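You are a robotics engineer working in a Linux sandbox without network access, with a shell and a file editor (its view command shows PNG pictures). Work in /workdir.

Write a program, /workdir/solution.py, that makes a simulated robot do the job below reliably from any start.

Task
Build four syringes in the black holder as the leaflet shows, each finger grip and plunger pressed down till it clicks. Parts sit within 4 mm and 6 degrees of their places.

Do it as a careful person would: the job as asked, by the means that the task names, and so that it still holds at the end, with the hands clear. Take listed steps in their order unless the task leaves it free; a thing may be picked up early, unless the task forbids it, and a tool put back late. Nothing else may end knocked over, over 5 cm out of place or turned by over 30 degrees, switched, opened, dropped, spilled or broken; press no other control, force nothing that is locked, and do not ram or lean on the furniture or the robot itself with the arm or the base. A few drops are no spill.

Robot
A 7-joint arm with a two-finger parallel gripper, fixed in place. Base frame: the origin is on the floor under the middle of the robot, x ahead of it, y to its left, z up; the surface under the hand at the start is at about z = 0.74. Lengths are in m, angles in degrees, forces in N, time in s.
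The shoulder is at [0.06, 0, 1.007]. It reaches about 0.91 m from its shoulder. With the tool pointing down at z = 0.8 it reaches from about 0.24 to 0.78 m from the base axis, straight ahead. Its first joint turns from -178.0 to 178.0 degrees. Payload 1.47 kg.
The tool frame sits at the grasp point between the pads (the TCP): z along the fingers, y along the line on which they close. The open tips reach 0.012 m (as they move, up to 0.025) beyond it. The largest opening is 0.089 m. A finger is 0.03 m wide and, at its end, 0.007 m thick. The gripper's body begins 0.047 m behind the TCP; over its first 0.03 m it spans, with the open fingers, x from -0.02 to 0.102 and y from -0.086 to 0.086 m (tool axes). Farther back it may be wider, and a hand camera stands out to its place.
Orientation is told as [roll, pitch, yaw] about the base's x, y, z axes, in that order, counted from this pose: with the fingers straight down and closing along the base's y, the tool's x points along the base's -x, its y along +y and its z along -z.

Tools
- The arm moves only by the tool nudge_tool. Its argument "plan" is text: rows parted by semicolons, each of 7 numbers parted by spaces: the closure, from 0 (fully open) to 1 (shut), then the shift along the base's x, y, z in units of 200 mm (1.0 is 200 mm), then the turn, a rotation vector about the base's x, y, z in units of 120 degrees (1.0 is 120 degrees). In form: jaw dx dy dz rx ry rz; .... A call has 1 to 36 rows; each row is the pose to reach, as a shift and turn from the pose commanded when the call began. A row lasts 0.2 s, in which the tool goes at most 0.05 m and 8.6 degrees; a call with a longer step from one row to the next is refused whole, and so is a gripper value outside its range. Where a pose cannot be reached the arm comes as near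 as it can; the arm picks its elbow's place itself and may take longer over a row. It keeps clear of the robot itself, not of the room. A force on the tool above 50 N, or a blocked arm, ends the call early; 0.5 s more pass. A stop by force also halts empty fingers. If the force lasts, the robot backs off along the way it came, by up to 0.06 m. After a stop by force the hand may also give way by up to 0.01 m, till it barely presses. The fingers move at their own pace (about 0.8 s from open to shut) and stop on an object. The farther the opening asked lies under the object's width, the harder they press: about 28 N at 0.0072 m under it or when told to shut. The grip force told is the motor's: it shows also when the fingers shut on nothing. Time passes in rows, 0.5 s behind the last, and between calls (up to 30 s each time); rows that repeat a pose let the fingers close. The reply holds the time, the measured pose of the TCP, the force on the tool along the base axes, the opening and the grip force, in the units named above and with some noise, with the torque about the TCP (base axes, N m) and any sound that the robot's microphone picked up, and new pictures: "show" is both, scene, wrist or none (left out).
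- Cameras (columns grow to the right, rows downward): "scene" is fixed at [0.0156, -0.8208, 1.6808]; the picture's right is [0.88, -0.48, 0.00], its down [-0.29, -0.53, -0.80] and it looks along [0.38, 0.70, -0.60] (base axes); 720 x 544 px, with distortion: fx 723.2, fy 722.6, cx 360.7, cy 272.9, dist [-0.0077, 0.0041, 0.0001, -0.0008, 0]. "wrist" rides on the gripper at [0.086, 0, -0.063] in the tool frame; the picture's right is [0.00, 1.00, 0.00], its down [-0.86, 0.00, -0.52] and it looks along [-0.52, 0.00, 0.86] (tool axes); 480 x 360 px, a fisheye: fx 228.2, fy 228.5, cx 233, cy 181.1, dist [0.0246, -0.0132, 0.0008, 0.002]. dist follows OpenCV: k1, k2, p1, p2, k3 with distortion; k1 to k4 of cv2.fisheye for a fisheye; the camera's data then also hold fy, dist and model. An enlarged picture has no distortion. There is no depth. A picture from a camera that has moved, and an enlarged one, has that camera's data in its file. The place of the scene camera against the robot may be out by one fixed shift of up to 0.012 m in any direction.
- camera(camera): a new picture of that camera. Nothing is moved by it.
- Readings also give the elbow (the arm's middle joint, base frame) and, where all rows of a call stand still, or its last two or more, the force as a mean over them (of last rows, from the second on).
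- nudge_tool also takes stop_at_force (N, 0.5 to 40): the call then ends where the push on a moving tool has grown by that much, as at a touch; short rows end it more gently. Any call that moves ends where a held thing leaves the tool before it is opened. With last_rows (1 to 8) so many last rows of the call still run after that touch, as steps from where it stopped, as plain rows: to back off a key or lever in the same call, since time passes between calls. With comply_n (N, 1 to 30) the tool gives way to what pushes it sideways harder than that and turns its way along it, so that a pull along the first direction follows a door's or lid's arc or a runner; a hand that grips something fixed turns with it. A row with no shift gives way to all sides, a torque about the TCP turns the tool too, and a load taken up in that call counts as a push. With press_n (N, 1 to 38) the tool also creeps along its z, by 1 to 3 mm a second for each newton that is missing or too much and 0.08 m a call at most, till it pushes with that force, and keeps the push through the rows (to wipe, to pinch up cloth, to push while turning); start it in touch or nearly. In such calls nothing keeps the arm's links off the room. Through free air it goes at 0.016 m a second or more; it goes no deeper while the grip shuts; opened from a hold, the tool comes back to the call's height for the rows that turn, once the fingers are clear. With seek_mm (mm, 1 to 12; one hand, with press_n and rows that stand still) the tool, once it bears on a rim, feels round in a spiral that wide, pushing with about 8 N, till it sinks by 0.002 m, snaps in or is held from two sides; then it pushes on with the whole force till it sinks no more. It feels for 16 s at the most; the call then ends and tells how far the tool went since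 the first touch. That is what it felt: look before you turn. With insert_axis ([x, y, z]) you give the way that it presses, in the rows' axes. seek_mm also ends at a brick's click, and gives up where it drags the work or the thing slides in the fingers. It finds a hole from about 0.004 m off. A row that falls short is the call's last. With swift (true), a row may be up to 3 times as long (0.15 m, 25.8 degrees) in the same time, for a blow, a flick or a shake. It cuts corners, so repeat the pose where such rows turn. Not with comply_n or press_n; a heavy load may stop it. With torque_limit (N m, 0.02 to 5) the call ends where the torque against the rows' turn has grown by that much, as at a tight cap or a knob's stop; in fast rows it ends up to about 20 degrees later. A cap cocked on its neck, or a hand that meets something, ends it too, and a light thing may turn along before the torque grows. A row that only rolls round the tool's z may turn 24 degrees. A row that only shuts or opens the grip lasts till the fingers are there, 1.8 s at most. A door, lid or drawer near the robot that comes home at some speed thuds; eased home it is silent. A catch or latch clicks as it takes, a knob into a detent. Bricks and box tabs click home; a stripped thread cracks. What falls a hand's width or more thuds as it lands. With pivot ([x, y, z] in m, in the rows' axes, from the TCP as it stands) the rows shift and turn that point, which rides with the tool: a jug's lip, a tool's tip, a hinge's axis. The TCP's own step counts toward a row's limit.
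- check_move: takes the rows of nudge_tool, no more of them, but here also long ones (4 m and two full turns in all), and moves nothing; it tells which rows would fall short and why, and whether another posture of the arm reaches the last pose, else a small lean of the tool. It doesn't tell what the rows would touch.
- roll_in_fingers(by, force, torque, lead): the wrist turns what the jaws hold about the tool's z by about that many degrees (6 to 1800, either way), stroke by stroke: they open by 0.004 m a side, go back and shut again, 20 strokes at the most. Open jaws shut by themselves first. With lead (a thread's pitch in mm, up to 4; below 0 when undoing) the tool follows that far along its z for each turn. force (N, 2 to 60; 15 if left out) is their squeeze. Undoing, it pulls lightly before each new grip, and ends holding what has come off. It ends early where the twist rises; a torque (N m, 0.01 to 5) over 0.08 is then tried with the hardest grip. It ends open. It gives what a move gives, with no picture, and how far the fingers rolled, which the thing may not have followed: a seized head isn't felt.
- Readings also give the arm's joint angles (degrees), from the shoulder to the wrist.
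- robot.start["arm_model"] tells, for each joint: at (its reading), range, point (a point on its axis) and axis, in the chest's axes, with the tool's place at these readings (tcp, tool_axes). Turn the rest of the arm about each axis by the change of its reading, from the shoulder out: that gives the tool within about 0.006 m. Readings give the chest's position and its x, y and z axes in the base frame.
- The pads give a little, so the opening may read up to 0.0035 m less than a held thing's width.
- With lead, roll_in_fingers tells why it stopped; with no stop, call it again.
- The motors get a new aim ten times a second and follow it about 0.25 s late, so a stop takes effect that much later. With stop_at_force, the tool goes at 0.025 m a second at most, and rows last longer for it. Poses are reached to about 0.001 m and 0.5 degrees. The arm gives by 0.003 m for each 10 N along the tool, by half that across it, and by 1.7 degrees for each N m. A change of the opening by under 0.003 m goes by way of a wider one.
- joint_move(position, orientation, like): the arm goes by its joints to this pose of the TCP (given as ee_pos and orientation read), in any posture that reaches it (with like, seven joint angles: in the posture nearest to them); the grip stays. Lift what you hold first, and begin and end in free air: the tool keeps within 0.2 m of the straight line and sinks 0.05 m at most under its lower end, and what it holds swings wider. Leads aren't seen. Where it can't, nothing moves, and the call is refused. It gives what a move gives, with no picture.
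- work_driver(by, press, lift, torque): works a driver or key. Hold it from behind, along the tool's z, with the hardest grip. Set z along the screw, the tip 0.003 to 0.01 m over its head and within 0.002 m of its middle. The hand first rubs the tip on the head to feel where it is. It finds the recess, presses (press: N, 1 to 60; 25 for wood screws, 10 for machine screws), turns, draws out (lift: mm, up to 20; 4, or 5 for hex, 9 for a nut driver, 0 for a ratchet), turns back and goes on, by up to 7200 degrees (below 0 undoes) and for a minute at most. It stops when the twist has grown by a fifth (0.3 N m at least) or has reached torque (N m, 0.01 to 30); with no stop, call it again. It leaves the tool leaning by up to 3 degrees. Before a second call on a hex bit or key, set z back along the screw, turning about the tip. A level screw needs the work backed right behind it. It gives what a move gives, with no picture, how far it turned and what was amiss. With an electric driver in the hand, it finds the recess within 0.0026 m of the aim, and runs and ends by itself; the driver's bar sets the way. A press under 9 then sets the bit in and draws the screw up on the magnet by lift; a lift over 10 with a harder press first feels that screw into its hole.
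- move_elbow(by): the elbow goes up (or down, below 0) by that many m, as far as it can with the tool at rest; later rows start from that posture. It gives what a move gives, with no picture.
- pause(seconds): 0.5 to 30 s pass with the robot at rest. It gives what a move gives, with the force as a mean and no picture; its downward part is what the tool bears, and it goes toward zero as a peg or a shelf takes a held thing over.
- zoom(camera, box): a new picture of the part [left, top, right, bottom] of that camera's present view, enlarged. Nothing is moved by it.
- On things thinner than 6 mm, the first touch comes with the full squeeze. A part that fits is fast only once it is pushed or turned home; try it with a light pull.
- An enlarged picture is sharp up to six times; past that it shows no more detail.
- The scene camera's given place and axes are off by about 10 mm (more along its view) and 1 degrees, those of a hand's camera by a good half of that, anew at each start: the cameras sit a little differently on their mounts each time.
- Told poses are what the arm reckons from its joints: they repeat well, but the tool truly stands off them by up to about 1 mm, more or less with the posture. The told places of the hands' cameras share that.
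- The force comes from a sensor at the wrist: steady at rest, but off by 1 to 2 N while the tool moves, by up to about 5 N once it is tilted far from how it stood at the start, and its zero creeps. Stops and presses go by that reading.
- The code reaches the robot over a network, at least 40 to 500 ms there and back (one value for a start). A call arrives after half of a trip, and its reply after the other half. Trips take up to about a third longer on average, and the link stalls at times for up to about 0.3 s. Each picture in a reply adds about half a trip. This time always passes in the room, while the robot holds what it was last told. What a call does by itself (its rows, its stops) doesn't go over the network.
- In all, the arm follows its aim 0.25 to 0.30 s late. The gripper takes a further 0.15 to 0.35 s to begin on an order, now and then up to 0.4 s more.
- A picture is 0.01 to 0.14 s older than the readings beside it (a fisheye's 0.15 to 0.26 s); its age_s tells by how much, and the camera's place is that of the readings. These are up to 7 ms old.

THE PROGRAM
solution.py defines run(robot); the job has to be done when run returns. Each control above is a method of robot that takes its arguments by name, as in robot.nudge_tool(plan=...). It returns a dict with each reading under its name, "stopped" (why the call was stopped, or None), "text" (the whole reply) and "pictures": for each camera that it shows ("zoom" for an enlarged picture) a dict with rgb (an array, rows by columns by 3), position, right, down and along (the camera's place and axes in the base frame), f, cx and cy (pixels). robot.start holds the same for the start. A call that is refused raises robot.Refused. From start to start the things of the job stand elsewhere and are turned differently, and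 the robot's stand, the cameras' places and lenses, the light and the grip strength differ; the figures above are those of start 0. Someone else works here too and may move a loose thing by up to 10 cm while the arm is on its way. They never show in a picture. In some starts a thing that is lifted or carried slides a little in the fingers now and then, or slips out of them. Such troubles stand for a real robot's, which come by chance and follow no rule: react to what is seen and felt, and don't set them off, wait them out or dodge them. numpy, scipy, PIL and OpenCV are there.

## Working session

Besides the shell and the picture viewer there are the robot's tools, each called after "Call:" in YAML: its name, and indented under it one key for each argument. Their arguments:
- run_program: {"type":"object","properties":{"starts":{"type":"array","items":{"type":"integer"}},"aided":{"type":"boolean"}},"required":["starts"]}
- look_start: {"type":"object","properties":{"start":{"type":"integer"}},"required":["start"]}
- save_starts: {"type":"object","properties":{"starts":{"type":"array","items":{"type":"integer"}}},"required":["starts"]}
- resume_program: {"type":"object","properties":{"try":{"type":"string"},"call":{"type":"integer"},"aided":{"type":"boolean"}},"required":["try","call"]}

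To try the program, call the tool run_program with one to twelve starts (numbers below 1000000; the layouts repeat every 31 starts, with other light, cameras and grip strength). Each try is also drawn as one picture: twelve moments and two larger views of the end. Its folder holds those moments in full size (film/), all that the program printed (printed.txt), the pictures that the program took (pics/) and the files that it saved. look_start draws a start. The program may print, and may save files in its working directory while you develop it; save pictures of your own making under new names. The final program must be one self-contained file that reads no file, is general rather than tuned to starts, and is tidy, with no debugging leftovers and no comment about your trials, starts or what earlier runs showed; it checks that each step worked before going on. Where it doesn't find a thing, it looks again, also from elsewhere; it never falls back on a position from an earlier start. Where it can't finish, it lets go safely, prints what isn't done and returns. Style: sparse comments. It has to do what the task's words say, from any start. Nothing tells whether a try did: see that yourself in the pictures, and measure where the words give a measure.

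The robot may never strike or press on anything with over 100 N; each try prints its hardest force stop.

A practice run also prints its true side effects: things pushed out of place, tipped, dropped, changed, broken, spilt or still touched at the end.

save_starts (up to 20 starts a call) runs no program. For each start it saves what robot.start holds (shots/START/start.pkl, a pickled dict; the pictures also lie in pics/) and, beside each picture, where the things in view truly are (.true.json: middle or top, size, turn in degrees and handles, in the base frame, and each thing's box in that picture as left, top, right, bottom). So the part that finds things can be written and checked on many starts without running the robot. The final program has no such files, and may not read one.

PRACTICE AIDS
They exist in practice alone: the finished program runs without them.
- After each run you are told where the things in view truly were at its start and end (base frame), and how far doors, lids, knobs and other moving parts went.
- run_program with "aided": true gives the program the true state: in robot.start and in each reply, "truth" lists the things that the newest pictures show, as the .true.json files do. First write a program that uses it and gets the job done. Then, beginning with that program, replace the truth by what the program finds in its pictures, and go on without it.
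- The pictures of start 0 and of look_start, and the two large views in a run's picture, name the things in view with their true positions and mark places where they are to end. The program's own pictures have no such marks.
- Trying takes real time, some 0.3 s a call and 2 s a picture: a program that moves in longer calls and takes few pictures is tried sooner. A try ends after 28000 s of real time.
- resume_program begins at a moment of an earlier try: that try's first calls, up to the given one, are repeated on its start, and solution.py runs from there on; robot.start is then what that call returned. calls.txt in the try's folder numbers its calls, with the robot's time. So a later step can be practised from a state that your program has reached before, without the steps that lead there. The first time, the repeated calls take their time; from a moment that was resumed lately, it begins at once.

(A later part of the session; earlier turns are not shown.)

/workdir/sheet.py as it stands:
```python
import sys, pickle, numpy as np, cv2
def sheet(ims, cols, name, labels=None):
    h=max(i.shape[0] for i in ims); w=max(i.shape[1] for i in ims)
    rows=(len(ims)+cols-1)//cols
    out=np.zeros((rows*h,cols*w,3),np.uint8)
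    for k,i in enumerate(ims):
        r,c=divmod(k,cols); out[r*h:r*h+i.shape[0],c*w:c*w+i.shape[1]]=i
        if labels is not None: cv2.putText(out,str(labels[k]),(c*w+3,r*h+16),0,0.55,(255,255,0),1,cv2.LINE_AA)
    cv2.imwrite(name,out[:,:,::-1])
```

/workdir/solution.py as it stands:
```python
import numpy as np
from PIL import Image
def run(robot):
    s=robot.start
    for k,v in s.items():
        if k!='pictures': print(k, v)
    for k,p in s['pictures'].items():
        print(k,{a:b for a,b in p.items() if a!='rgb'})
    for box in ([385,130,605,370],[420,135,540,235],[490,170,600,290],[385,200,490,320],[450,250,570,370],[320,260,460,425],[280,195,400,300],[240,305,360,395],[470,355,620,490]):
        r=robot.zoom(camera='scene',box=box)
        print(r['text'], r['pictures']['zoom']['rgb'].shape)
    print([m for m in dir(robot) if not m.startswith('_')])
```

View /workdir/v/a.png

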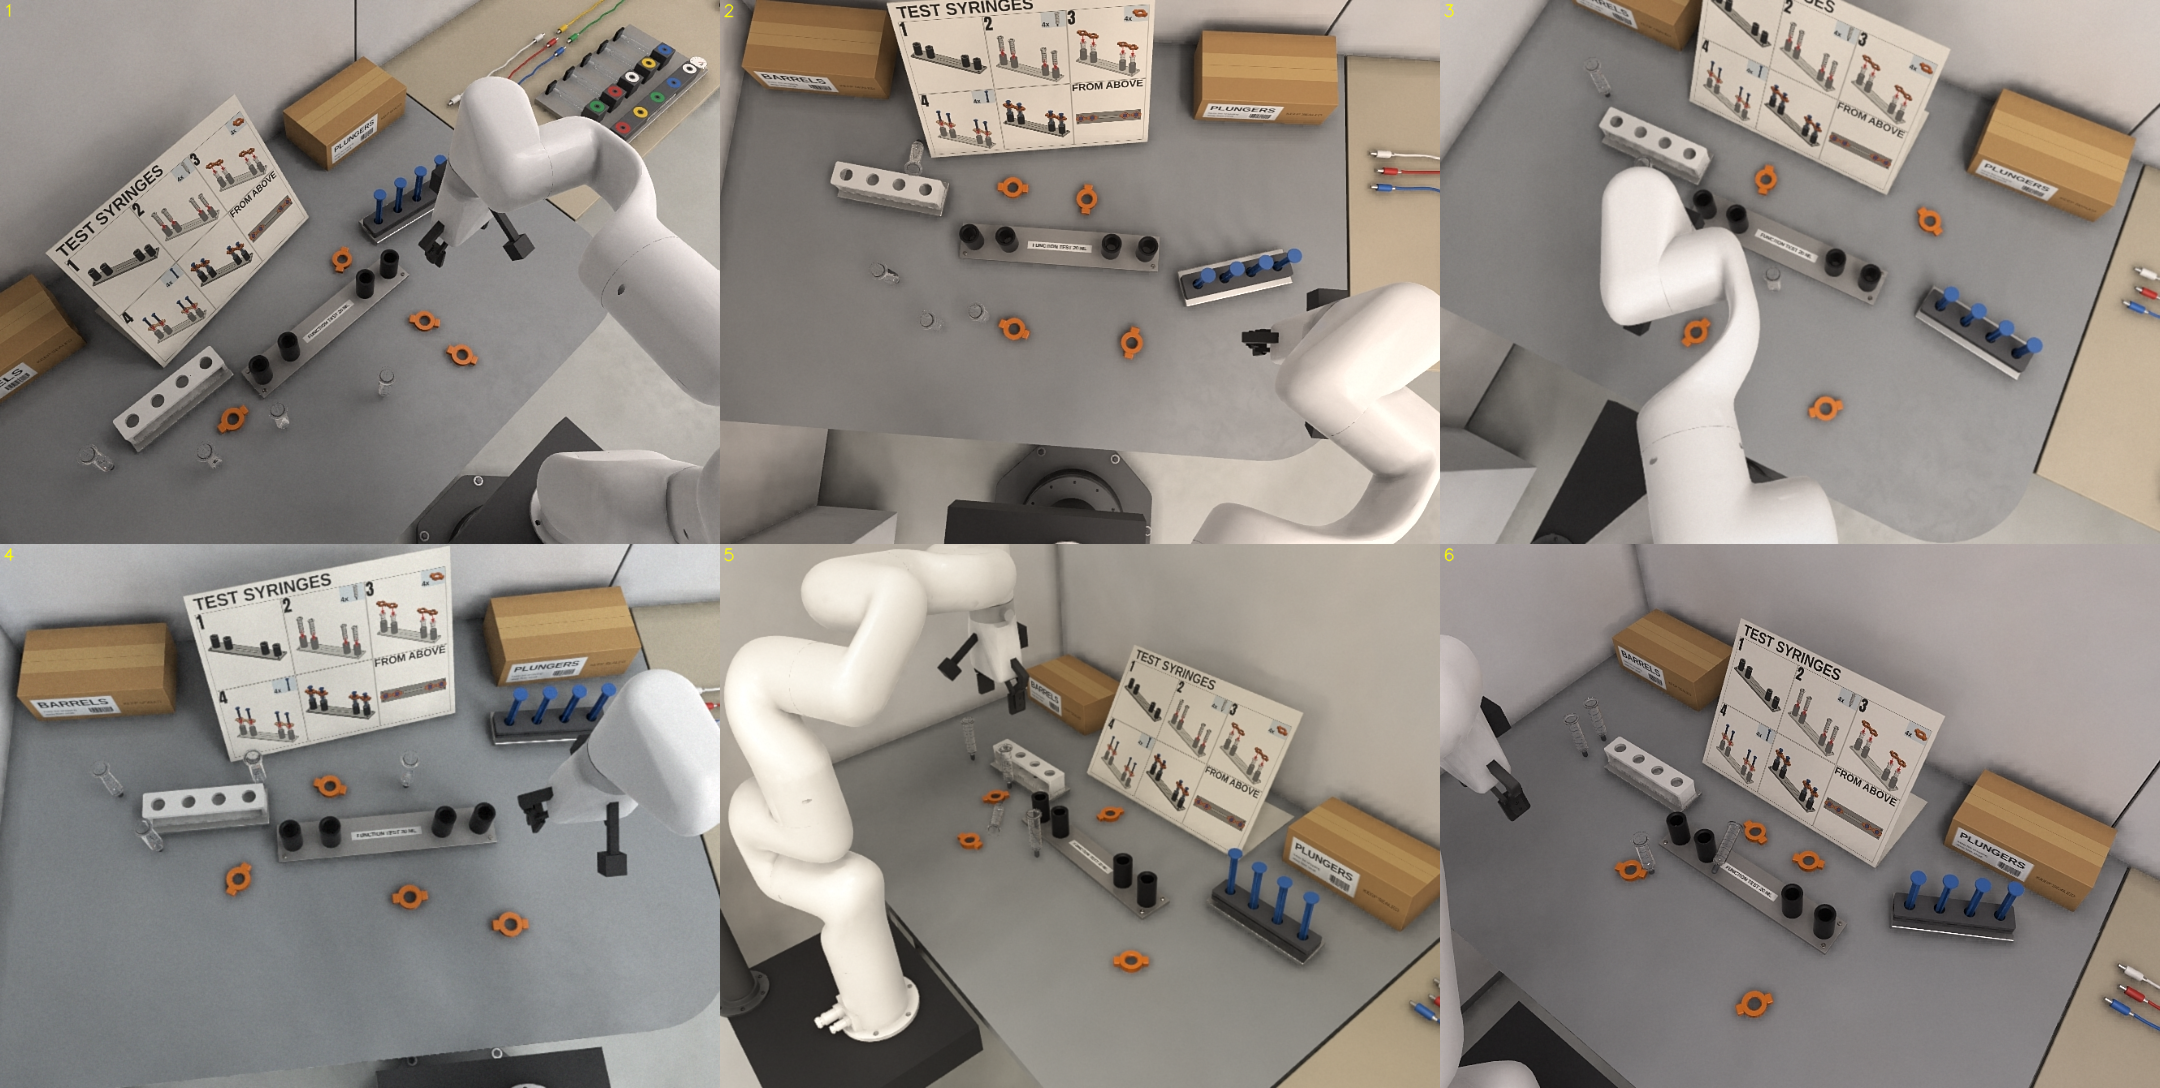

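View /workdir/v/b.png

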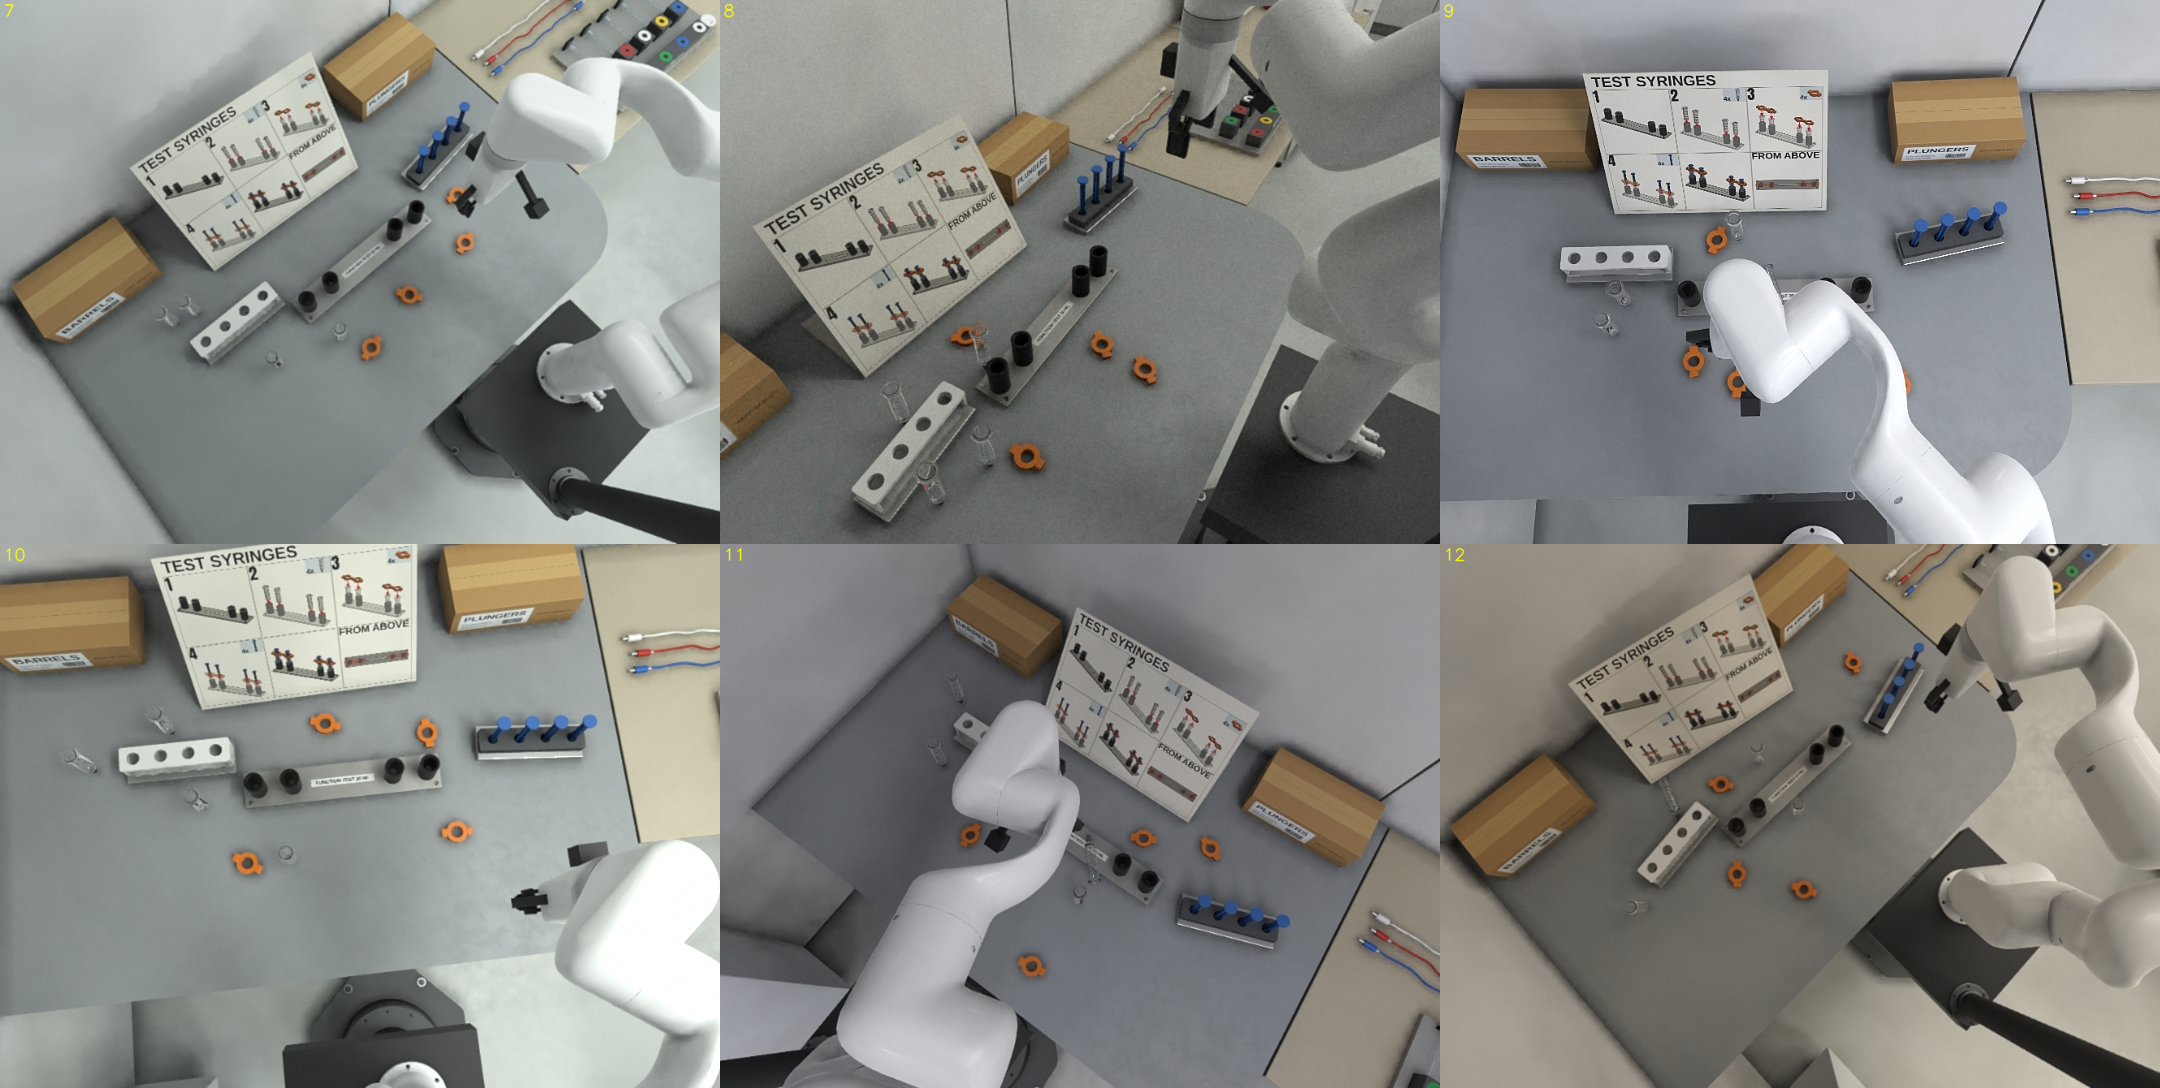

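```bash
cd /workdir; python3 -c "
import json
for i in range(16):
    d={}
    for c in ('scene','wrist'):
        for t in json.load(open(f'shots/{i}/pics/000_{c}.true.json'))['things']:
            d[(t['name'],tuple(t['centre']))]=t
    print('start',i)
    for k in sorted(d):
        t=d[k]
        if t['name']=='plunger': continue
        print('   ',t['name'],t['centre'],t['yaw'],t['tilt'],t['foot_top_z'], {a:b for a,b in t.items() if a not in ('name','centre','yaw','tilt','foot_top_z','box','size')} or '')
    print('   plungers',[(d[k]['centre'],d[k]['tilt']) for k in sorted(d) if k[0]=='plunger'])
"
```

```text
start 0
    barrel stand [0.608, 0.358, 0.767] 0.0 0 [0.74, 0.795] 
    finger grip [0.32, 0.109, 0.745] -79.0 0 [0.74, 0.75] 
    finger grip [0.438, 0.42, 0.745] 143.0 0 [0.74, 0.75] 
    finger grip [0.446, 0.086, 0.745] 12.0 0 [0.74, 0.75] 
    finger grip [0.642, 0.142, 0.745] 28.0 0 [0.74, 0.75] 
    glass barrel [0.454, 0.164, 0.752] 38.0 87 [0.729, 0.776] 
    glass barrel [0.515, 0.351, 0.793] 159.0 0 [0.74, 0.847] 
    glass barrel [0.588, 0.23, 0.793] -63.0 0 [0.74, 0.847] 
    glass barrel [0.689, 0.377, 0.793] 24.0 0 [0.74, 0.847] 
   plungers [([0.613, -0.199, 0.807], 0), ([0.64, -0.242, 0.807], 0), ([0.666, -0.284, 0.807], 0), ([0.692, -0.327, 0.807], 0)]
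start 1
    finger grip [0.367, -0.078, 0.745] -158.0 0 [0.74, 0.75] 
    finger grip [0.463, -0.077, 0.745] -143.0 0 [0.74, 0.75] 
    finger grip [0.562, 0.307, 0.745] -91.0 0 [0.74, 0.75] 
    finger grip [0.672, -0.052, 0.745] 126.0 0 [0.74, 0.75] 
    glass barrel [0.413, 0.08, 0.793] -23.0 0 [0.74, 0.847] 
    glass barrel [0.492, 0.248, 0.793] 1.0 0 [0.74, 0.847] 
    glass barrel [0.518, 0.372, 0.793] 124.0 0 [0.74, 0.847] 
    glass barrel [0.637, 0.507, 0.793] 99.0 0 [0.74, 0.847] 
    plunger stand [0.669, -0.235, 0.755] -8.0 0 [0.74, 0.771] 
   plungers [([0.659, -0.309, 0.807], 0), ([0.665, -0.26, 0.807], 0), ([0.672, -0.21, 0.807], 0), ([0.679, -0.161, 0.807], 0)]
start 2
    finger grip [0.469, -0.087, 0.745] 169.0 0 [0.74, 0.75] 
    finger grip [0.479, 0.129, 0.745] 70.0 0 [0.74, 0.75] 
    finger grip [0.735, 0.014, 0.745] -2.0 0 [0.74, 0.75] 
    finger grip [0.748, 0.157, 0.745] -90.0 0 [0.74, 0.75] 
    glass barrel [0.475, 0.264, 0.793] -18.0 0 [0.74, 0.847] 
    glass barrel [0.495, 0.184, 0.793] 118.0 0 [0.74, 0.847] 
    glass barrel [0.553, 0.356, 0.793] -177.0 0 [0.74, 0.847] 
    glass barrel [0.791, 0.34, 0.775] -95.0 52 [0.725, 0.825] 
    plunger stand [0.603, -0.27, 0.755] 17.0 0 [0.74, 0.771] 
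   plungers [([0.582, -0.198, 0.807], 0), ([0.596, -0.246, 0.807], 0), ([0.61, -0.294, 0.807], 0), ([0.625, -0.342, 0.807], 0)]
start 3
    barrel stand [0.608, 0.358, 0.767] 0.0 0 [0.74, 0.795] 
    finger grip [0.306, -0.126, 0.745] 130.0 0 [0.74, 0.75] 
    finger grip [0.329, 0.132, 0.745] -18.0 0 [0.74, 0.75] 
    finger grip [0.639, 0.147, 0.745] -169.0 0 [0.74, 0.75] 
    finger grip [0.693, -0.159, 0.745] 60.0 0 [0.74, 0.75] 
    glass barrel [0.414, 0.107, 0.793] 50.0 0 [0.74, 0.847] 
    glass barrel [0.458, 0.042, 0.793] -145.0 0 [0.74, 0.847] 
    glass barrel [0.539, 0.327, 0.793] 127.0 0 [0.74, 0.847] 
    glass barrel [0.669, 0.502, 0.793] -135.0 0 [0.74, 0.847] 
   plungers [([0.524, -0.381, 0.807], 0), ([0.532, -0.332, 0.807], 0), ([0.539, -0.282, 0.807], 0), ([0.546, -0.233, 0.807], 0)]
start 4
    finger grip [0.362, -0.024, 0.745] 87.0 0 [0.74, 0.75] 
    finger grip [0.423, 0.132, 0.745] -89.0 0 [0.74, 0.75] 
    finger grip [0.481, 0.412, 0.745] -32.0 0 [0.74, 0.75] 
    finger grip [0.636, 0.247, 0.745] 68.0 0 [0.74, 0.75] 
    glass barrel [0.548, 0.542, 0.793] 70.0 0 [0.74, 0.847] 
    glass barrel [0.626, 0.113, 0.793] -51.0 0 [0.74, 0.847] 
    glass barrel [0.653, 0.367, 0.793] 145.0 0 [0.74, 0.847] 
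    glass barrel [0.656, 0.613, 0.793] 88.0 0 [0.74, 0.847] 
    plunger stand [0.719, -0.159, 0.755] -2.0 0 [0.74, 0.771] 
   plungers [([0.716, -0.234, 0.807], 0), ([0.718, -0.184, 0.807], 0), ([0.72, -0.134, 0.807], 0), ([0.721, -0.084, 0.807], 0)]
start 5
    barrel stand [0.605, 0.358, 0.767] 4.0 0 [0.74, 0.795] 
    finger grip [0.386, 0.255, 0.745] 104.0 0 [0.74, 0.75] 
    finger grip [0.424, -0.188, 0.745] -40.0 0 [0.74, 0.75] 
    finger grip [0.508, 0.346, 0.745] -20.0 0 [0.74, 0.75] 
    finger grip [0.656, 0.137, 0.745] 168.0 0 [0.74, 0.75] 
    glass barrel [0.464, 0.133, 0.793] 19.0 0 [0.74, 0.847] 
    glass barrel [0.469, 0.281, 0.753] 140.0 88 [0.729, 0.776] 
    glass barrel [0.552, 0.512, 0.793] -152.0 0 [0.74, 0.847] 
    glass barrel [0.553, 0.36, 0.793] -17.0 0 [0.74, 0.847] 
    leaflet [0.828, 0.086, 0.873] -86.0 0 [0.74, 1.005] 
   plungers [([0.651, -0.197, 0.807], 0), ([0.655, -0.247, 0.807], 0), ([0.658, -0.297, 0.807], 0), ([0.662, -0.347, 0.807], 0)]
start 6
    barrel stand [0.608, 0.358, 0.767] 0.0 0 [0.74, 0.795] 
    finger grip [0.371, -0.085, 0.745] -34.0 0 [0.74, 0.75] 
    finger grip [0.433, 0.243, 0.745] 108.0 0 [0.74, 0.75] 
    finger grip [0.629, 0.115, 0.745] 73.0 0 [0.74, 0.75] 
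    finger grip [0.635, -0.003, 0.745] -71.0 0 [0.74, 0.75] 
    glass barrel [0.454, 0.212, 0.793] 85.0 0 [0.74, 0.847] 
    glass barrel [0.561, 0.13, 0.759] 109.0 90 [0.736, 0.782] 
    glass barrel [0.579, 0.521, 0.793] 91.0 0 [0.74, 0.847] 
    glass barrel [0.633, 0.524, 0.793] 6.0 0 [0.74, 0.847] 
   plungers [([0.65, -0.199, 0.807], 0), ([0.673, -0.244, 0.807], 0), ([0.697, -0.288, 0.807], 0), ([0.721, -0.332, 0.807], 0)]
start 7
    finger grip [0.376, 0.277, 0.745] 105.0 0 [0.74, 0.75] 
    finger grip [0.408, 0.136, 0.745] -146.0 0 [0.74, 0.75] 
    finger grip [0.414, -0.047, 0.745] 104.0 0 [0.74, 0.75] 
    finger grip [0.511, -0.119, 0.745] -103.0 0 [0.74, 0.75] 
    glass barrel [0.437, 0.311, 0.793] 37.0 0 [0.74, 0.847] 
    glass barrel [0.481, 0.448, 0.793] 95.0 0 [0.74, 0.847] 
    glass barrel [0.688, 0.513, 0.793] -110.0 0 [0.74, 0.847] 
    glass barrel [0.7, 0.562, 0.793] -178.0 0 [0.74, 0.847] 
    plunger stand [0.622, -0.159, 0.755] 8.0 0 [0.74, 0.771] 
   plungers [([0.612, -0.085, 0.807], 0), ([0.619, -0.134, 0.807], 0), ([0.626, -0.184, 0.807], 0), ([0.633, -0.233, 0.807], 0)]
start 8
    finger grip [0.346, 0.057, 0.745] -35.0 0 [0.74, 0.75] 
    finger grip [0.426, 0.296, 0.745] 3.0 0 [0.74, 0.75] 
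    finger grip [0.436, 0.052, 0.745] -40.0 0 [0.74, 0.75] 
    finger grip [0.655, 0.168, 0.745] 46.0 0 [0.74, 0.75] 
    glass barrel [0.468, 0.334, 0.793] 71.0 0 [0.74, 0.847] 
    glass barrel [0.492, 0.417, 0.793] 40.0 0 [0.74, 0.847] 
    glass barrel [0.584, 0.2, 0.793] 64.0 0 [0.74, 0.847] 
    glass barrel [0.624, 0.353, 0.793] 70.0 0 [0.74, 0.847] 
   plungers [([0.635, -0.368, 0.807], 0), ([0.64, -0.318, 0.807], 0), ([0.644, -0.268, 0.807], 0), ([0.648, -0.218, 0.807], 0)]
start 9
    finger grip [0.363, -0.168, 0.745] -13.0 0 [0.74, 0.75] 
    finger grip [0.376, 0.129, 0.745] 172.0 0 [0.74, 0.75] 
    finger grip [0.417, 0.212, 0.745] -178.0 0 [0.74, 0.75] 
    finger grip [0.656, 0.172, 0.745] 159.0 0 [0.74, 0.75] 
    glass barrel [0.475, 0.361, 0.793] -21.0 0 [0.74, 0.847] 
    glass barrel [0.532, 0.34, 0.793] -21.0 0 [0.74, 0.847] 
    glass barrel [0.541, 0.06, 0.759] 108.0 90 [0.739, 0.779] 
    glass barrel [0.66, 0.13, 0.793] 101.0 0 [0.74, 0.847] 
   plungers [([0.632, -0.209, 0.807], 0), ([0.642, -0.258, 0.807], 0), ([0.652, -0.307, 0.807], 0), ([0.663, -0.356, 0.807], 0)]
start 10
    finger grip [0.501, 0.249, 0.745] -123.0 0 [0.74, 0.75] 
    finger grip [0.516, -0.143, 0.745] 89.0 0 [0.74, 0.75] 
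    finger grip [0.714, -0.114, 0.745] 4.0 0 [0.74, 0.75] 
    finger grip [0.753, 0.08, 0.745] -108.0 0 [0.74, 0.75] 
    glass barrel [0.499, 0.168, 0.793] 42.0 0 [0.74, 0.847] 
    glass barrel [0.614, 0.321, 0.793] -59.0 0 [0.74, 0.847] 
    glass barrel [0.709, 0.524, 0.793] -135.0 0 [0.74, 0.847] 
    glass barrel [0.77, 0.374, 0.793] 76.0 0 [0.74, 0.847] 
   plungers [([0.669, -0.38, 0.807], 0), ([0.673, -0.331, 0.807], 0), ([0.677, -0.281, 0.807], 0), ([0.681, -0.231, 0.807], 0)]
start 11
    barrel stand [0.608, 0.308, 0.767] 0.0 0 [0.74, 0.795] 
    finger grip [0.265, -0.053, 0.745] -80.0 0 [0.74, 0.75] 
    finger grip [0.411, 0.225, 0.745] -178.0 0 [0.74, 0.75] 
    finger grip [0.625, -0.091, 0.745] 118.0 0 [0.74, 0.75] 
    finger grip [0.691, -0.224, 0.745] -113.0 0 [0.74, 0.75] 
    glass barrel [0.427, -0.055, 0.793] 9.0 0 [0.74, 0.847] 
    glass barrel [0.51, 0.386, 0.793] 39.0 0 [0.74, 0.847] 
    glass barrel [0.518, -0.024, 0.759] -47.0 90 [0.739, 0.779] 
    glass barrel [0.666, 0.464, 0.793] 38.0 0 [0.74, 0.847] 
    leaflet [0.814, 0.056, 0.873] -91.0 0 [0.74, 1.005] 
   plungers [([0.546, -0.261, 0.807], 0), ([0.563, -0.308, 0.807], 0), ([0.581, -0.355, 0.807], 0), ([0.598, -0.402, 0.807], 0)]
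start 12
    finger grip [0.332, 0.256, 0.745] -152.0 0 [0.74, 0.75] 
    finger grip [0.465, 0.342, 0.745] -43.0 0 [0.74, 0.75] 
    finger grip [0.649, 0.224, 0.745] 37.0 0 [0.74, 0.75] 
    finger grip [0.654, -0.237, 0.745] 155.0 0 [0.74, 0.75] 
    glass barrel [0.469, 0.142, 0.793] -137.0 0 [0.74, 0.847] 
    glass barrel [0.553, 0.541, 0.793] -85.0 0 [0.74, 0.847] 
    glass barrel [0.627, 0.117, 0.793] -22.0 0 [0.74, 0.847] 
    glass barrel [0.701, 0.334, 0.753] -108.0 88 [0.729, 0.776] 
    plunger stand [0.519, -0.245, 0.755] 15.0 0 [0.74, 0.771] 
   plungers [([0.5, -0.173, 0.807], 0), ([0.513, -0.221, 0.807], 0), ([0.526, -0.269, 0.807], 0), ([0.539, -0.317, 0.807], 0)]
start 13
    finger grip [0.406, 0.035, 0.745] -174.0 0 [0.74, 0.75] 
    finger grip [0.413, -0.039, 0.745] 161.0 0 [0.74, 0.75] 
    finger grip [0.423, 0.119, 0.745] 28.0 0 [0.74, 0.75] 
    finger grip [0.644, 0.061, 0.745] 69.0 0 [0.74, 0.75] 
    glass barrel [0.439, 0.273, 0.793] 175.0 0 [0.74, 0.847] 
    glass barrel [0.442, 0.389, 0.793] -174.0 0 [0.74, 0.847] 
    glass barrel [0.517, 0.224, 0.801] 118.0 12 [0.744, 0.858] 
    glass barrel [0.593, 0.158, 0.753] 23.0 88 [0.729, 0.776] 
    plunger stand [0.555, -0.227, 0.755] 3.0 0 [0.74, 0.771] 
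   plungers [([0.551, -0.152, 0.807], 0), ([0.554, -0.202, 0.807], 0), ([0.556, -0.252, 0.807], 0), ([0.559, -0.302, 0.807], 0)]
start 14
    finger grip [0.27, -0.348, 0.745] -23.0 0 [0.74, 0.75] 
    finger grip [0.431, -0.315, 0.745] -83.0 0 [0.74, 0.75] 
    finger grip [0.643, -0.294, 0.745] -16.0 0 [0.74, 0.75] 
    finger grip [0.701, -0.22, 0.745] 1.0 0 [0.74, 0.75] 
    glass barrel [0.585, -0.031, 0.793] -145.0 0 [0.74, 0.847] 
    glass barrel [0.616, -0.203, 0.759] 43.0 90 [0.736, 0.782] 
    glass barrel [0.694, -0.012, 0.793] -161.0 0 [0.74, 0.847] 
    glass barrel [0.821, -0.013, 0.793] 138.0 0 [0.74, 0.847] 
   plungers [([0.455, -0.636, 0.807], 0), ([0.474, -0.59, 0.807], 0), ([0.493, -0.543, 0.807], 0), ([0.511, -0.497, 0.807], 0)]
start 15
    finger grip [0.47, 0.117, 0.745] 154.0 0 [0.74, 0.75] 
    finger grip [0.482, 0.033, 0.745] 173.0 0 [0.74, 0.75] 
    finger grip [0.598, 0.376, 0.745] 136.0 0 [0.74, 0.75] 
    finger grip [0.602, -0.156, 0.745] -10.0 0 [0.74, 0.75] 
    glass barrel [0.636, 0.466, 0.793] -32.0 0 [0.74, 0.847] 
    glass barrel [0.682, 0.226, 0.793] -122.0 0 [0.74, 0.847] 
    glass barrel [0.707, 0.099, 0.793] -23.0 0 [0.74, 0.847] 
    glass barrel [0.753, 0.198, 0.793] -176.0 0 [0.74, 0.847] 
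   plungers [([0.696, -0.187, 0.807], 0), ([0.696, -0.137, 0.807], 0), ([0.697, -0.287, 0.807], 0), ([0.697, -0.237, 0.807], 0)]
```

View /workdir/runs/001_start0/film.png

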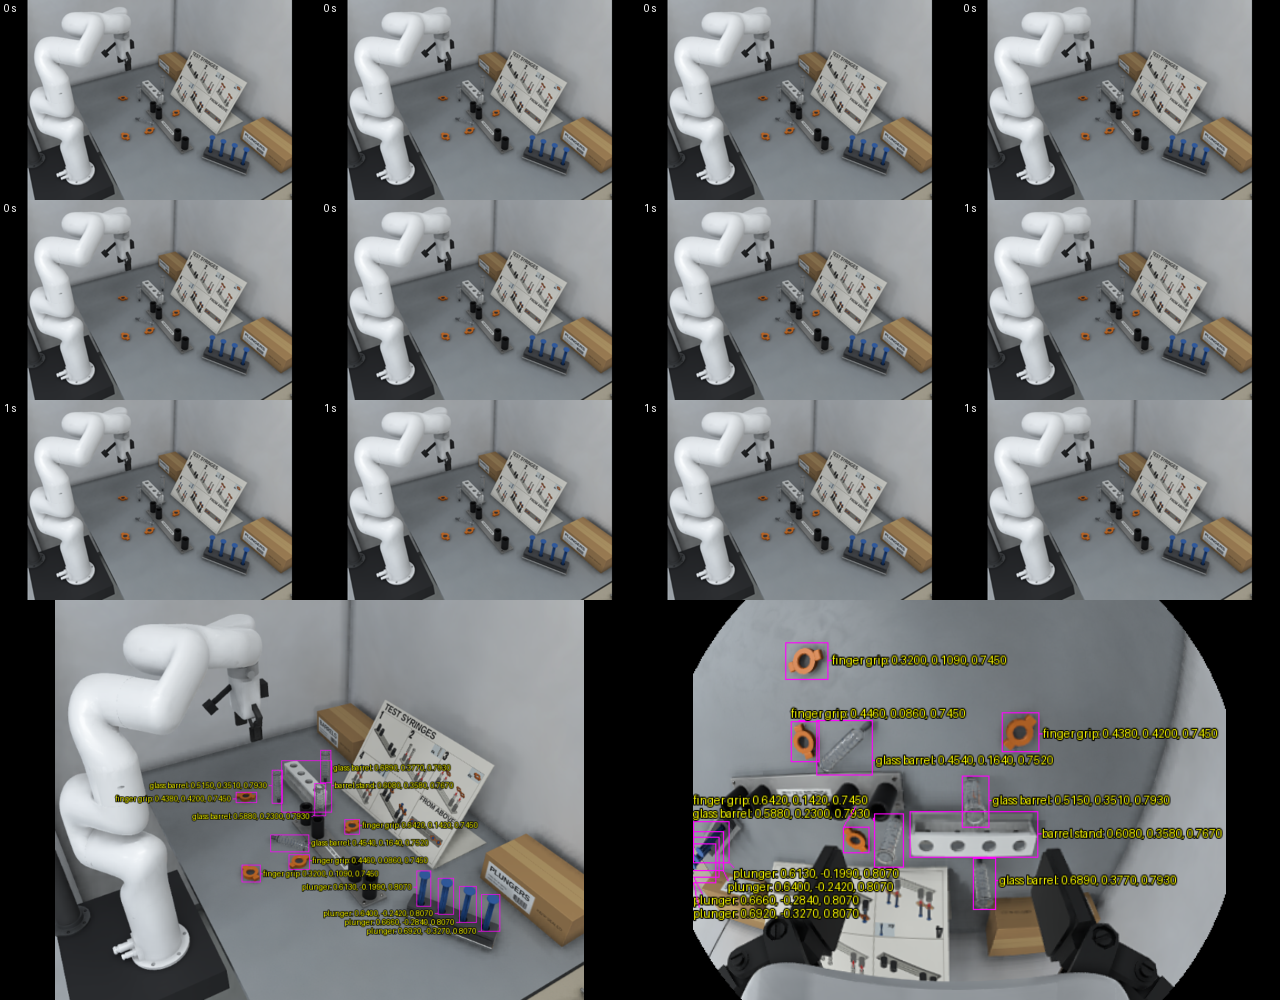

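```bash
cd /workdir; python3 -c "
import importlib
for m in ('torch','sklearn','numba','jax','mujoco','skimage','matplotlib','scipy','cv2','numpy'):
    try: print(m, importlib.import_module(m).__version__)
    except Exception as e: print(m,'no')
"; which gcc g++ cc
cat > base.py <<'EOF'
import numpy as np, cv2, pickle, time
from scipy.spatial.transform import Rotation as Rot
R0=np.diag([-1.,1,-1])
def rot(r): return Rot.from_euler('xyz',r['orientation'],degrees=True).as_matrix()@R0
def down(yaw,pitch=0): return Rot.from_euler('yz',[pitch,yaw],degrees=True).as_matrix()@R0
def project(pic,P):
    d=np.asarray(P,float)-pic['position']
    x,y,z=d@pic['right'],d@pic['down'],d@pic['along']
    k=pic.get('dist')
    if pic.get('model')=='fisheye':
        r=np.hypot(x,y)+1e-12; t=np.arctan2(r,z); t2=t*t
        s=t*(1+t2*(k[0]+t2*(k[1]+t2*(k[2]+t2*k[3]))))/r
        u,v=x*s,y*s
    else:
        u,v=x/z,y/z
        if k is not None:
            r2=u*u+v*v; g=1+r2*(k[0]+r2*(k[1]+r2*k[4]))
            u,v=u*g+2*k[2]*u*v+k[3]*(r2+2*u*u),v*g+k[2]*(r2+2*v*v)+2*k[3]*u*v
    return np.stack([pic['f']*u+pic['cx'],pic.get('fy',pic['f'])*v+pic['cy']],-1)
class A:
    def __init__(s,robot):
        s.robot=robot; s.r=robot.start; s.jaw=0.0 if s.r['width']>0.085 else 1.0; s.log=[]; s.full=s.r['pictures'].get('wrist')
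    @property
    def p(s): return np.array(s.r['ee_pos'])
    @property
    def R(s): return rot(s.r)
    def say(s,tag):
        r=s.r; print(tag,'t',r['clock'],r['ee_pos'],r['orientation'],'F',r['wrist_force'],'T',r['torque'],'w',r['width'],r['grasp_force'],'q',r['joint angles'],'stop:',r['stopped'],{k:v for k,v in r.items() if k not in ('clock','ee_pos','orientation','wrist_force','torque','width','grasp_force','joint angles','stopped','text','pictures','elbow','chest position','chest axes','truth')})
    def go(s,p=None,R=None,jaw=None,step=0.04,hold=1,**kw):
        if jaw is not None: s.jaw=jaw
        d=np.zeros(3) if p is None else np.array(p)-s.p
        w=np.zeros(3) if R is None else Rot.from_matrix(R@s.R.T).as_rotvec(degrees=True)
        n=int(max(1,np.ceil(np.linalg.norm(d)/step),np.ceil(np.linalg.norm(w)/8)))
        rows=[[s.jaw,*(d*min(i,n)/n/0.2),*(w*min(i,n)/n/120)] for i in range(1,n+1+hold)]
        s.r=s.robot.nudge_tool(plan=';'.join(' '.join('%.5f'%v for v in r) for r in rows),**kw)
        s.say('go %s'%(None if p is None else np.round(p,4)))
        return s.r
    def cam(s,c='wrist'):
        r=s.robot.camera(camera=c); p=r['pictures'][c]
        if c=='wrist': s.full=p
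        s.log.append(dict(p,kind=c,ee=s.p,R=s.R,width=s.r['width'],truth=r.get('truth'))); return p
    def zoom(s,P,half,c='wrist'):
        pic=s.full if c=='wrist' else s.robot.start['pictures']['scene']
        u,v=project(pic,P)
        return s.box([u-half,v-half*.75,u+half,v+half*.75],c)
    def box(s,box,c='wrist'):
        r=s.robot.zoom(camera=c,box=[int(round(b)) for b in box]); p=r['pictures']['zoom']
        print('zoom',len(s.log),np.round(box),r['text'],{k:v for k,v in p.items() if k!='rgb'})
        s.log.append(dict(p,kind=c+'zoom',ee=s.p,R=s.R,width=s.r['width'],box=box)); return p
    def save(s): pickle.dump(s.log,open('log.pkl','wb'))
EOF
cat base.py > solution.py; cat >> solution.py <<'EOF'
def run(robot):
    a=A(robot)
    a.go([0.5,0.08,1.05],down(0,-15)); a.cam()
    a.zoom([0.80,0.08,0.87],90)
    a.zoom([0.77,-0.03,0.80],40)
    a.zoom([0.83,-0.03,0.92],40)
    a.go([0.53,-0.08,0.92],down(0)); a.cam()
    a.zoom([0.53,-0.08,0.8],80)
    a.go([0.60,-0.08,0.92],down(0)); a.cam()
    a.zoom([0.53,-0.08,0.8],80)
    a.go([0.40,0.12,0.92],down(0))
    a.go([0.42,0.13,0.85],down(0)); a.cam()
    a.zoom([0.454,0.164,0.752],100)
    a.zoom([0.446,0.086,0.745],60)
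    a.go([0.42,0.13,0.92],down(0))
    a.go([0.515,0.351,0.92],down(0)); a.cam()
    a.zoom([0.515,0.351,0.793],80)
    a.go([0.515,0.351,0.88],down(0)); a.cam()
    a.zoom([0.515,0.351,0.80],100)
    a.go([0.515,0.351,0.93],down(0),jaw=1,hold=6); a.cam()
    a.box([180,180,300,270])
    a.save()
EOF
```

```text
torch no
sklearn no
numba no
jax no
mujoco 3.10.0
skimage no
matplotlib no
scipy 1.16.1
cv2 4.12.0
numpy 2.3.5which: no gcc in (/usr/local/sbin:/usr/local/bin:/usr/sbin:/usr/bin:/sbin:/bin)
which: no g++ in (/usr/local/sbin:/usr/local/bin:/usr/sbin:/usr/bin:/sbin:/bin)
which: no cc in (/usr/local/sbin:/usr/local/bin:/usr/sbin:/usr/bin:/sbin:/bin)
```

Call:
run_program:
  starts: [0]

```text
start 0: the program ran to its end; ended at 17 s after 26 calls; force stops 0; side effects: none; picture: runs/003_start0/film.png
truly, at the start (base frame, m): glass barrel middle [0.515, 0.351, 0.793], turned 159.0 degrees; glass barrel middle [0.588, 0.23, 0.793], turned -63.0 degrees; glass barrel middle [0.689, 0.377, 0.793], turned 24.0 degrees; glass barrel middle [0.454, 0.164, 0.752], turned 38.0 degrees; finger grip middle [0.446, 0.086, 0.745], turned 12.0 degrees; plunger middle [0.613, -0.199, 0.807], turned -58.0 degrees; finger grip middle [0.438, 0.42, 0.745], turned 143.0 degrees; plunger middle [0.64, -0.242, 0.807], turned -38.0 degrees; finger grip middle [0.32, 0.109, 0.745], turned -79.0 degrees; plunger middle [0.666, -0.284, 0.807], turned -18.0 degrees; finger grip middle [0.642, 0.142, 0.745], turned 28.0 degrees; plunger middle [0.692, -0.327, 0.807], turned 2.0 degrees; barrel stand middle [0.608, 0.358, 0.767], turned 0.0 degrees
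truly, at the end (base frame, m): glass barrel middle [0.515, 0.351, 0.793], turned 159.0 degrees; glass barrel middle [0.588, 0.23, 0.793], turned -63.0 degrees; glass barrel middle [0.689, 0.377, 0.793], turned 24.0 degrees; glass barrel middle [0.454, 0.164, 0.752], turned 38.0 degrees; finger grip middle [0.446, 0.086, 0.745], turned 12.0 degrees; plunger middle [0.613, -0.199, 0.807], turned -58.0 degrees; finger grip middle [0.438, 0.42, 0.745], turned 143.0 degrees; plunger middle [0.64, -0.242, 0.807], turned -38.0 degrees; finger grip middle [0.32, 0.109, 0.745], turned -79.0 degrees; plunger middle [0.666, -0.284, 0.807], turned -18.0 degrees; finger grip middle [0.642, 0.142, 0.745], turned 28.0 degrees; plunger middle [0.692, -0.327, 0.807], turned 2.0 degrees; barrel stand middle [0.608, 0.358, 0.767], turned 0.0 degrees; leaflet middle [0.815, 0.11, 0.873], turned -87.0 degrees; barrel case middle [0.888, 0.543, 0.782], turned -91.0 degrees
s own {'position': array([0.3336, 0.1306, 0.9137]), 'right': array([-0.0039,  1.    , -0.0032]), 'down': array([0.8569, 0.005 , 0.5154]), 'along': array([ 5.154e-01, -8.000e-04, -8.569e-01]), 'f': 465.1, 'cx': 137.5, 'cy': 179.8, 'age_s': 0.185}
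zoom 10 [124. 146. 244. 236.] 3.66 times; it has an f, cx and cy of its own {'position': array([0.3336, 0.1309, 0.9137]), 'right': array([ 1.0e-04,  1.0e+00, -2.7e-03]), 'down': array([0.8571, 0.0014, 0.5152]), 'along': array([ 0.5152, -0.0024, -0.8571]), 'f': 835.2, 'cx': 438.8, 'cy': 199.2, 'age_s': 0.209}
go [0.42 0.13 0.92] t 11.3 [0.4203, 0.1299, 0.92] [-0.1, -0.1, -0.3] F [-0.2, -0.1, -0.4] T [0.02, -0.03, 0.0] w 0.0888 0.2 q [81.4, -25.5, -57.6, 138.0, -25.3, 59.0, -139.5] stop: None {"joints allow a turn about the tool's z of": [330.0, -60.0]}
go [0.515 0.351 0.92 ] t 13.6 [0.5151, 0.3514, 0.9197] [0.0, 0.0, -0.2] F [-0.1, -0.1, -0.2] T [0.01, -0.02, 0.02] w 0.0888 0.1 q [80.9, 33.7, -54.8, 94.2, 29.3, 67.7, -160.7] stop: None {"joints allow a turn about the tool's z of": [350.0, -20.0]}
zoom 12 [152.  94. 312. 214.] 2.74 times; it has an f, cx and cy of its own {'position': array([0.4288, 0.3525, 0.9836]), 'right': array([0.0043, 1.    , 0.0012]), 'down': array([ 0.8557, -0.0043,  0.5175]), 'along': array([ 0.5175, -0.0012, -0.8557]), 'f': 626.4, 'cx': 242.9, 'cy': 323.2, 'age_s': 0.192}
go [0.515 0.351 0.88 ] t 14.8 [0.5155, 0.3503, 0.8804] [0.0, 0.0, 0.3] F [0.1, -0.2, -0.1] T [0.04, 0.01, 0.01] w 0.0888 0.0 q [79.3, 35.6, -51.8, 97.3, 31.1, 62.5, -162.4] stop: None {"joints allow a turn about the tool's z of": [350.0, -20.0]}
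zoom 14 [133. 105. 333. 255.] 2.17 times; it has an f, cx and cy of its own {'position': array([0.4288, 0.3506, 0.9439]), 'right': array([-0.0048,  1.    ,  0.0012]), 'down': array([0.8558, 0.0035, 0.5174]), 'along': array([ 0.5174,  0.0036, -0.8558]), 'f': 495.1, 'cx': 239.8, 'cy': 242.7, 'age_s': 0.195}
go [0.515 0.351 0.93 ] t 17.2 [0.5141, 0.3516, 0.9302] [0.1, -0.2, -0.1] F [-0.1, 0.1, -0.2] T [-0.01, -0.02, 0.01] w 0.0 21.2 q [81.3, 32.7, -55.2, 93.8, 28.5, 68.5, -160.2] stop: None {'mean force': [-0.05, -0.15, -0.24], "joints allow a turn about the tool's z of": [350.0, -20.0]}
zoom 16 [180 180 300 270] 3.72 times; it has an f, cx and cy of its own {'position': array([0.4275, 0.3523, 0.9933]), 'right': array([0.0025, 1.    , 0.0035]), 'down': array([ 0.8538, -0.004 ,  0.5206]), 'along': array([ 0.5206,  0.0016, -0.8538]), 'f': 848.4, 'cx': 210.7, 'cy': 63.6, 'age_s': 0.183}
```

```bash
cd /workdir; ls runs runs/003_start0 runs/003_start0/pics; grep -v ^zoom runs/003_start0/printed.txt | cut -c1-260; python3 -c "
from sheet import *
L=pickle.load(open('runs/003_start0/log.pkl','rb'))
print([l['rgb'].shape for l in L])
sheet([l['rgb'] for l in L[:8]],4,'v/a.png',range(8))
sheet([l['rgb'] for l in L[8:]],3,'v/b.png',range(8,20))
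"
```

```text
runs:
001_start0
003_start0

runs/003_start0:
calls.txt
film
film.png
log.pkl
pics
printed.txt
solution.py

runs/003_start0/pics:
000_scene.json
000_scene.png
000_wrist.json
000_wrist.png
002_wrist.json
002_wrist.png
003_zoom.json
003_zoom.png
004_zoom.json
004_zoom.png
005_zoom.json
005_zoom.png
007_wrist.json
007_wrist.png
008_zoom.json
008_zoom.png
011_wrist.json
011_wrist.png
012_zoom.json
012_zoom.png
015_wrist.json
015_wrist.png
016_zoom.json
016_zoom.png
017_zoom.json
017_zoom.png
021_wrist.json
021_wrist.png
022_zoom.json
022_zoom.png
024_wrist.json
024_wrist.png
025_zoom.json
025_zoom.png
028_wrist.json
028_wrist.png
029_zoom.json
029_zoom.png
go [0.5  0.08 1.05] t 2.2 [0.4995, 0.0796, 1.0496] [-0.3, -14.8, 0.3] F [0.5, -0.3, 0.3] T [0.06, 0.09, 0.0] w 0.0888 0.1 q [26.0, -18.0, -12.6, 125.5, -8.8, 58.0, -163.1] stop: None {"joints allow a turn about the tool's z of": [360.0, -20.0]}
go [ 0.53 -0.08  0.92] t 4.6 [0.5308, -0.08, 0.9204] [0.3, -0.2, -0.2] F [-0.1, -0.1, -0.2] T [0.01, -0.02, 0.02] w 0.0888 0.0 q [95.9, -19.3, -100.3, 119.1, -22.0, 59.0, -173.2] stop: None {"joints allow a turn about the tool's z of": [360.0, -20.0]}
go [ 0.6  -0.08  0.92] t 6.0 [0.599, -0.0797, 0.9202] [0.0, -0.1, -0.2] F [0.4, -0.3, -0.4] T [0.04, 0.06, 0.0] w 0.0888 0.0 q [116.9, -33.4, -113.4, 102.1, -33.2, 67.0, -166.0] stop: None {"joints allow a turn about the tool's z of": [360.0, -20.0]}
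go [0.4  0.12 0.92] t 8.7 [0.4002, 0.1201, 0.9197] [0.1, -0.1, 0.2] F [-0.2, -0.4, 0.1] T [0.06, -0.03, 0.01] w 0.0888 0.0 q [76.9, -30.3, -53.4, 141.9, -27.7, 60.3, -138.1] stop: None {"joints allow a turn about the tool's z of": [340.0, -60.0]}
go [0.42 0.13 0.85] t 9.9 [0.4198, 0.1299, 0.85] [-0.2, 0.2, 0.2] F [-0.2, 0.1, 0.0] T [0.0, -0.04, 0.01] w 0.0888 0.1 q [89.8, -15.7, -70.1, 143.6, -21.6, 44.2, -143.9] stop: None {"joints allow a turn about the tool's z of": [330.0, -60.0]}
go [0.42 0.13 0.92] t 11.3 [0.4203, 0.1299, 0.92] [-0.1, -0.1, -0.3] F [-0.2, -0.1, -0.4] T [0.02, -0.03, 0.0] w 0.0888 0.2 q [81.4, -25.5, -57.6, 138.0, -25.3, 59.0, -139.5] stop: None {"joints allow a turn about the tool's z of": [330.0, -60.0]}
go [0.515 0.351 0.92 ] t 13.6 [0.5151, 0.3514, 0.9197] [0.0, 0.0, -0.2] F [-0.1, -0.1, -0.2] T [0.01, -0.02, 0.02] w 0.0888 0.1 q [80.9, 33.7, -54.8, 94.2, 29.3, 67.7, -160.7] stop: None {"joints allow a turn about the tool's z of": [350.0, -20.0]}
go [0.515 0.351 0.88 ] t 14.8 [0.5155, 0.3503, 0.8804] [0.0, 0.0, 0.3] F [0.1, -0.2, -0.1] T [0.04, 0.01, 0.01] w 0.0888 0.0 q [79.3, 35.6, -51.8, 97.3, 31.1, 62.5, -162.4] stop: None {"joints allow a turn about the tool's z of": [350.0, -20.0]}
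go [0.515 0.351 0.93 ] t 17.2 [0.5141, 0.3516, 0.9302] [0.1, -0.2, -0.1] F [-0.1, 0.1, -0.2] T [-0.01, -0.02, 0.01] w 0.0 21.2 q [81.3, 32.7, -55.2, 93.8, 28.5, 68.5, -160.2] stop: None {'mean force': [-0.05, -0.15, -0.24], "joints allow a turn about the tool'
[(360, 480, 3), (480, 480, 3), (480, 480, 3), (480, 480, 3), (360, 480, 3), (480, 480, 3), (360, 480, 3), (480, 480, 3), (360, 480, 3), (480, 480, 3), (480, 480, 3), (360, 480, 3), (480, 480, 3), (360, 480, 3), (480, 480, 3), (360, 480, 3), (480, 480, 3)]
```

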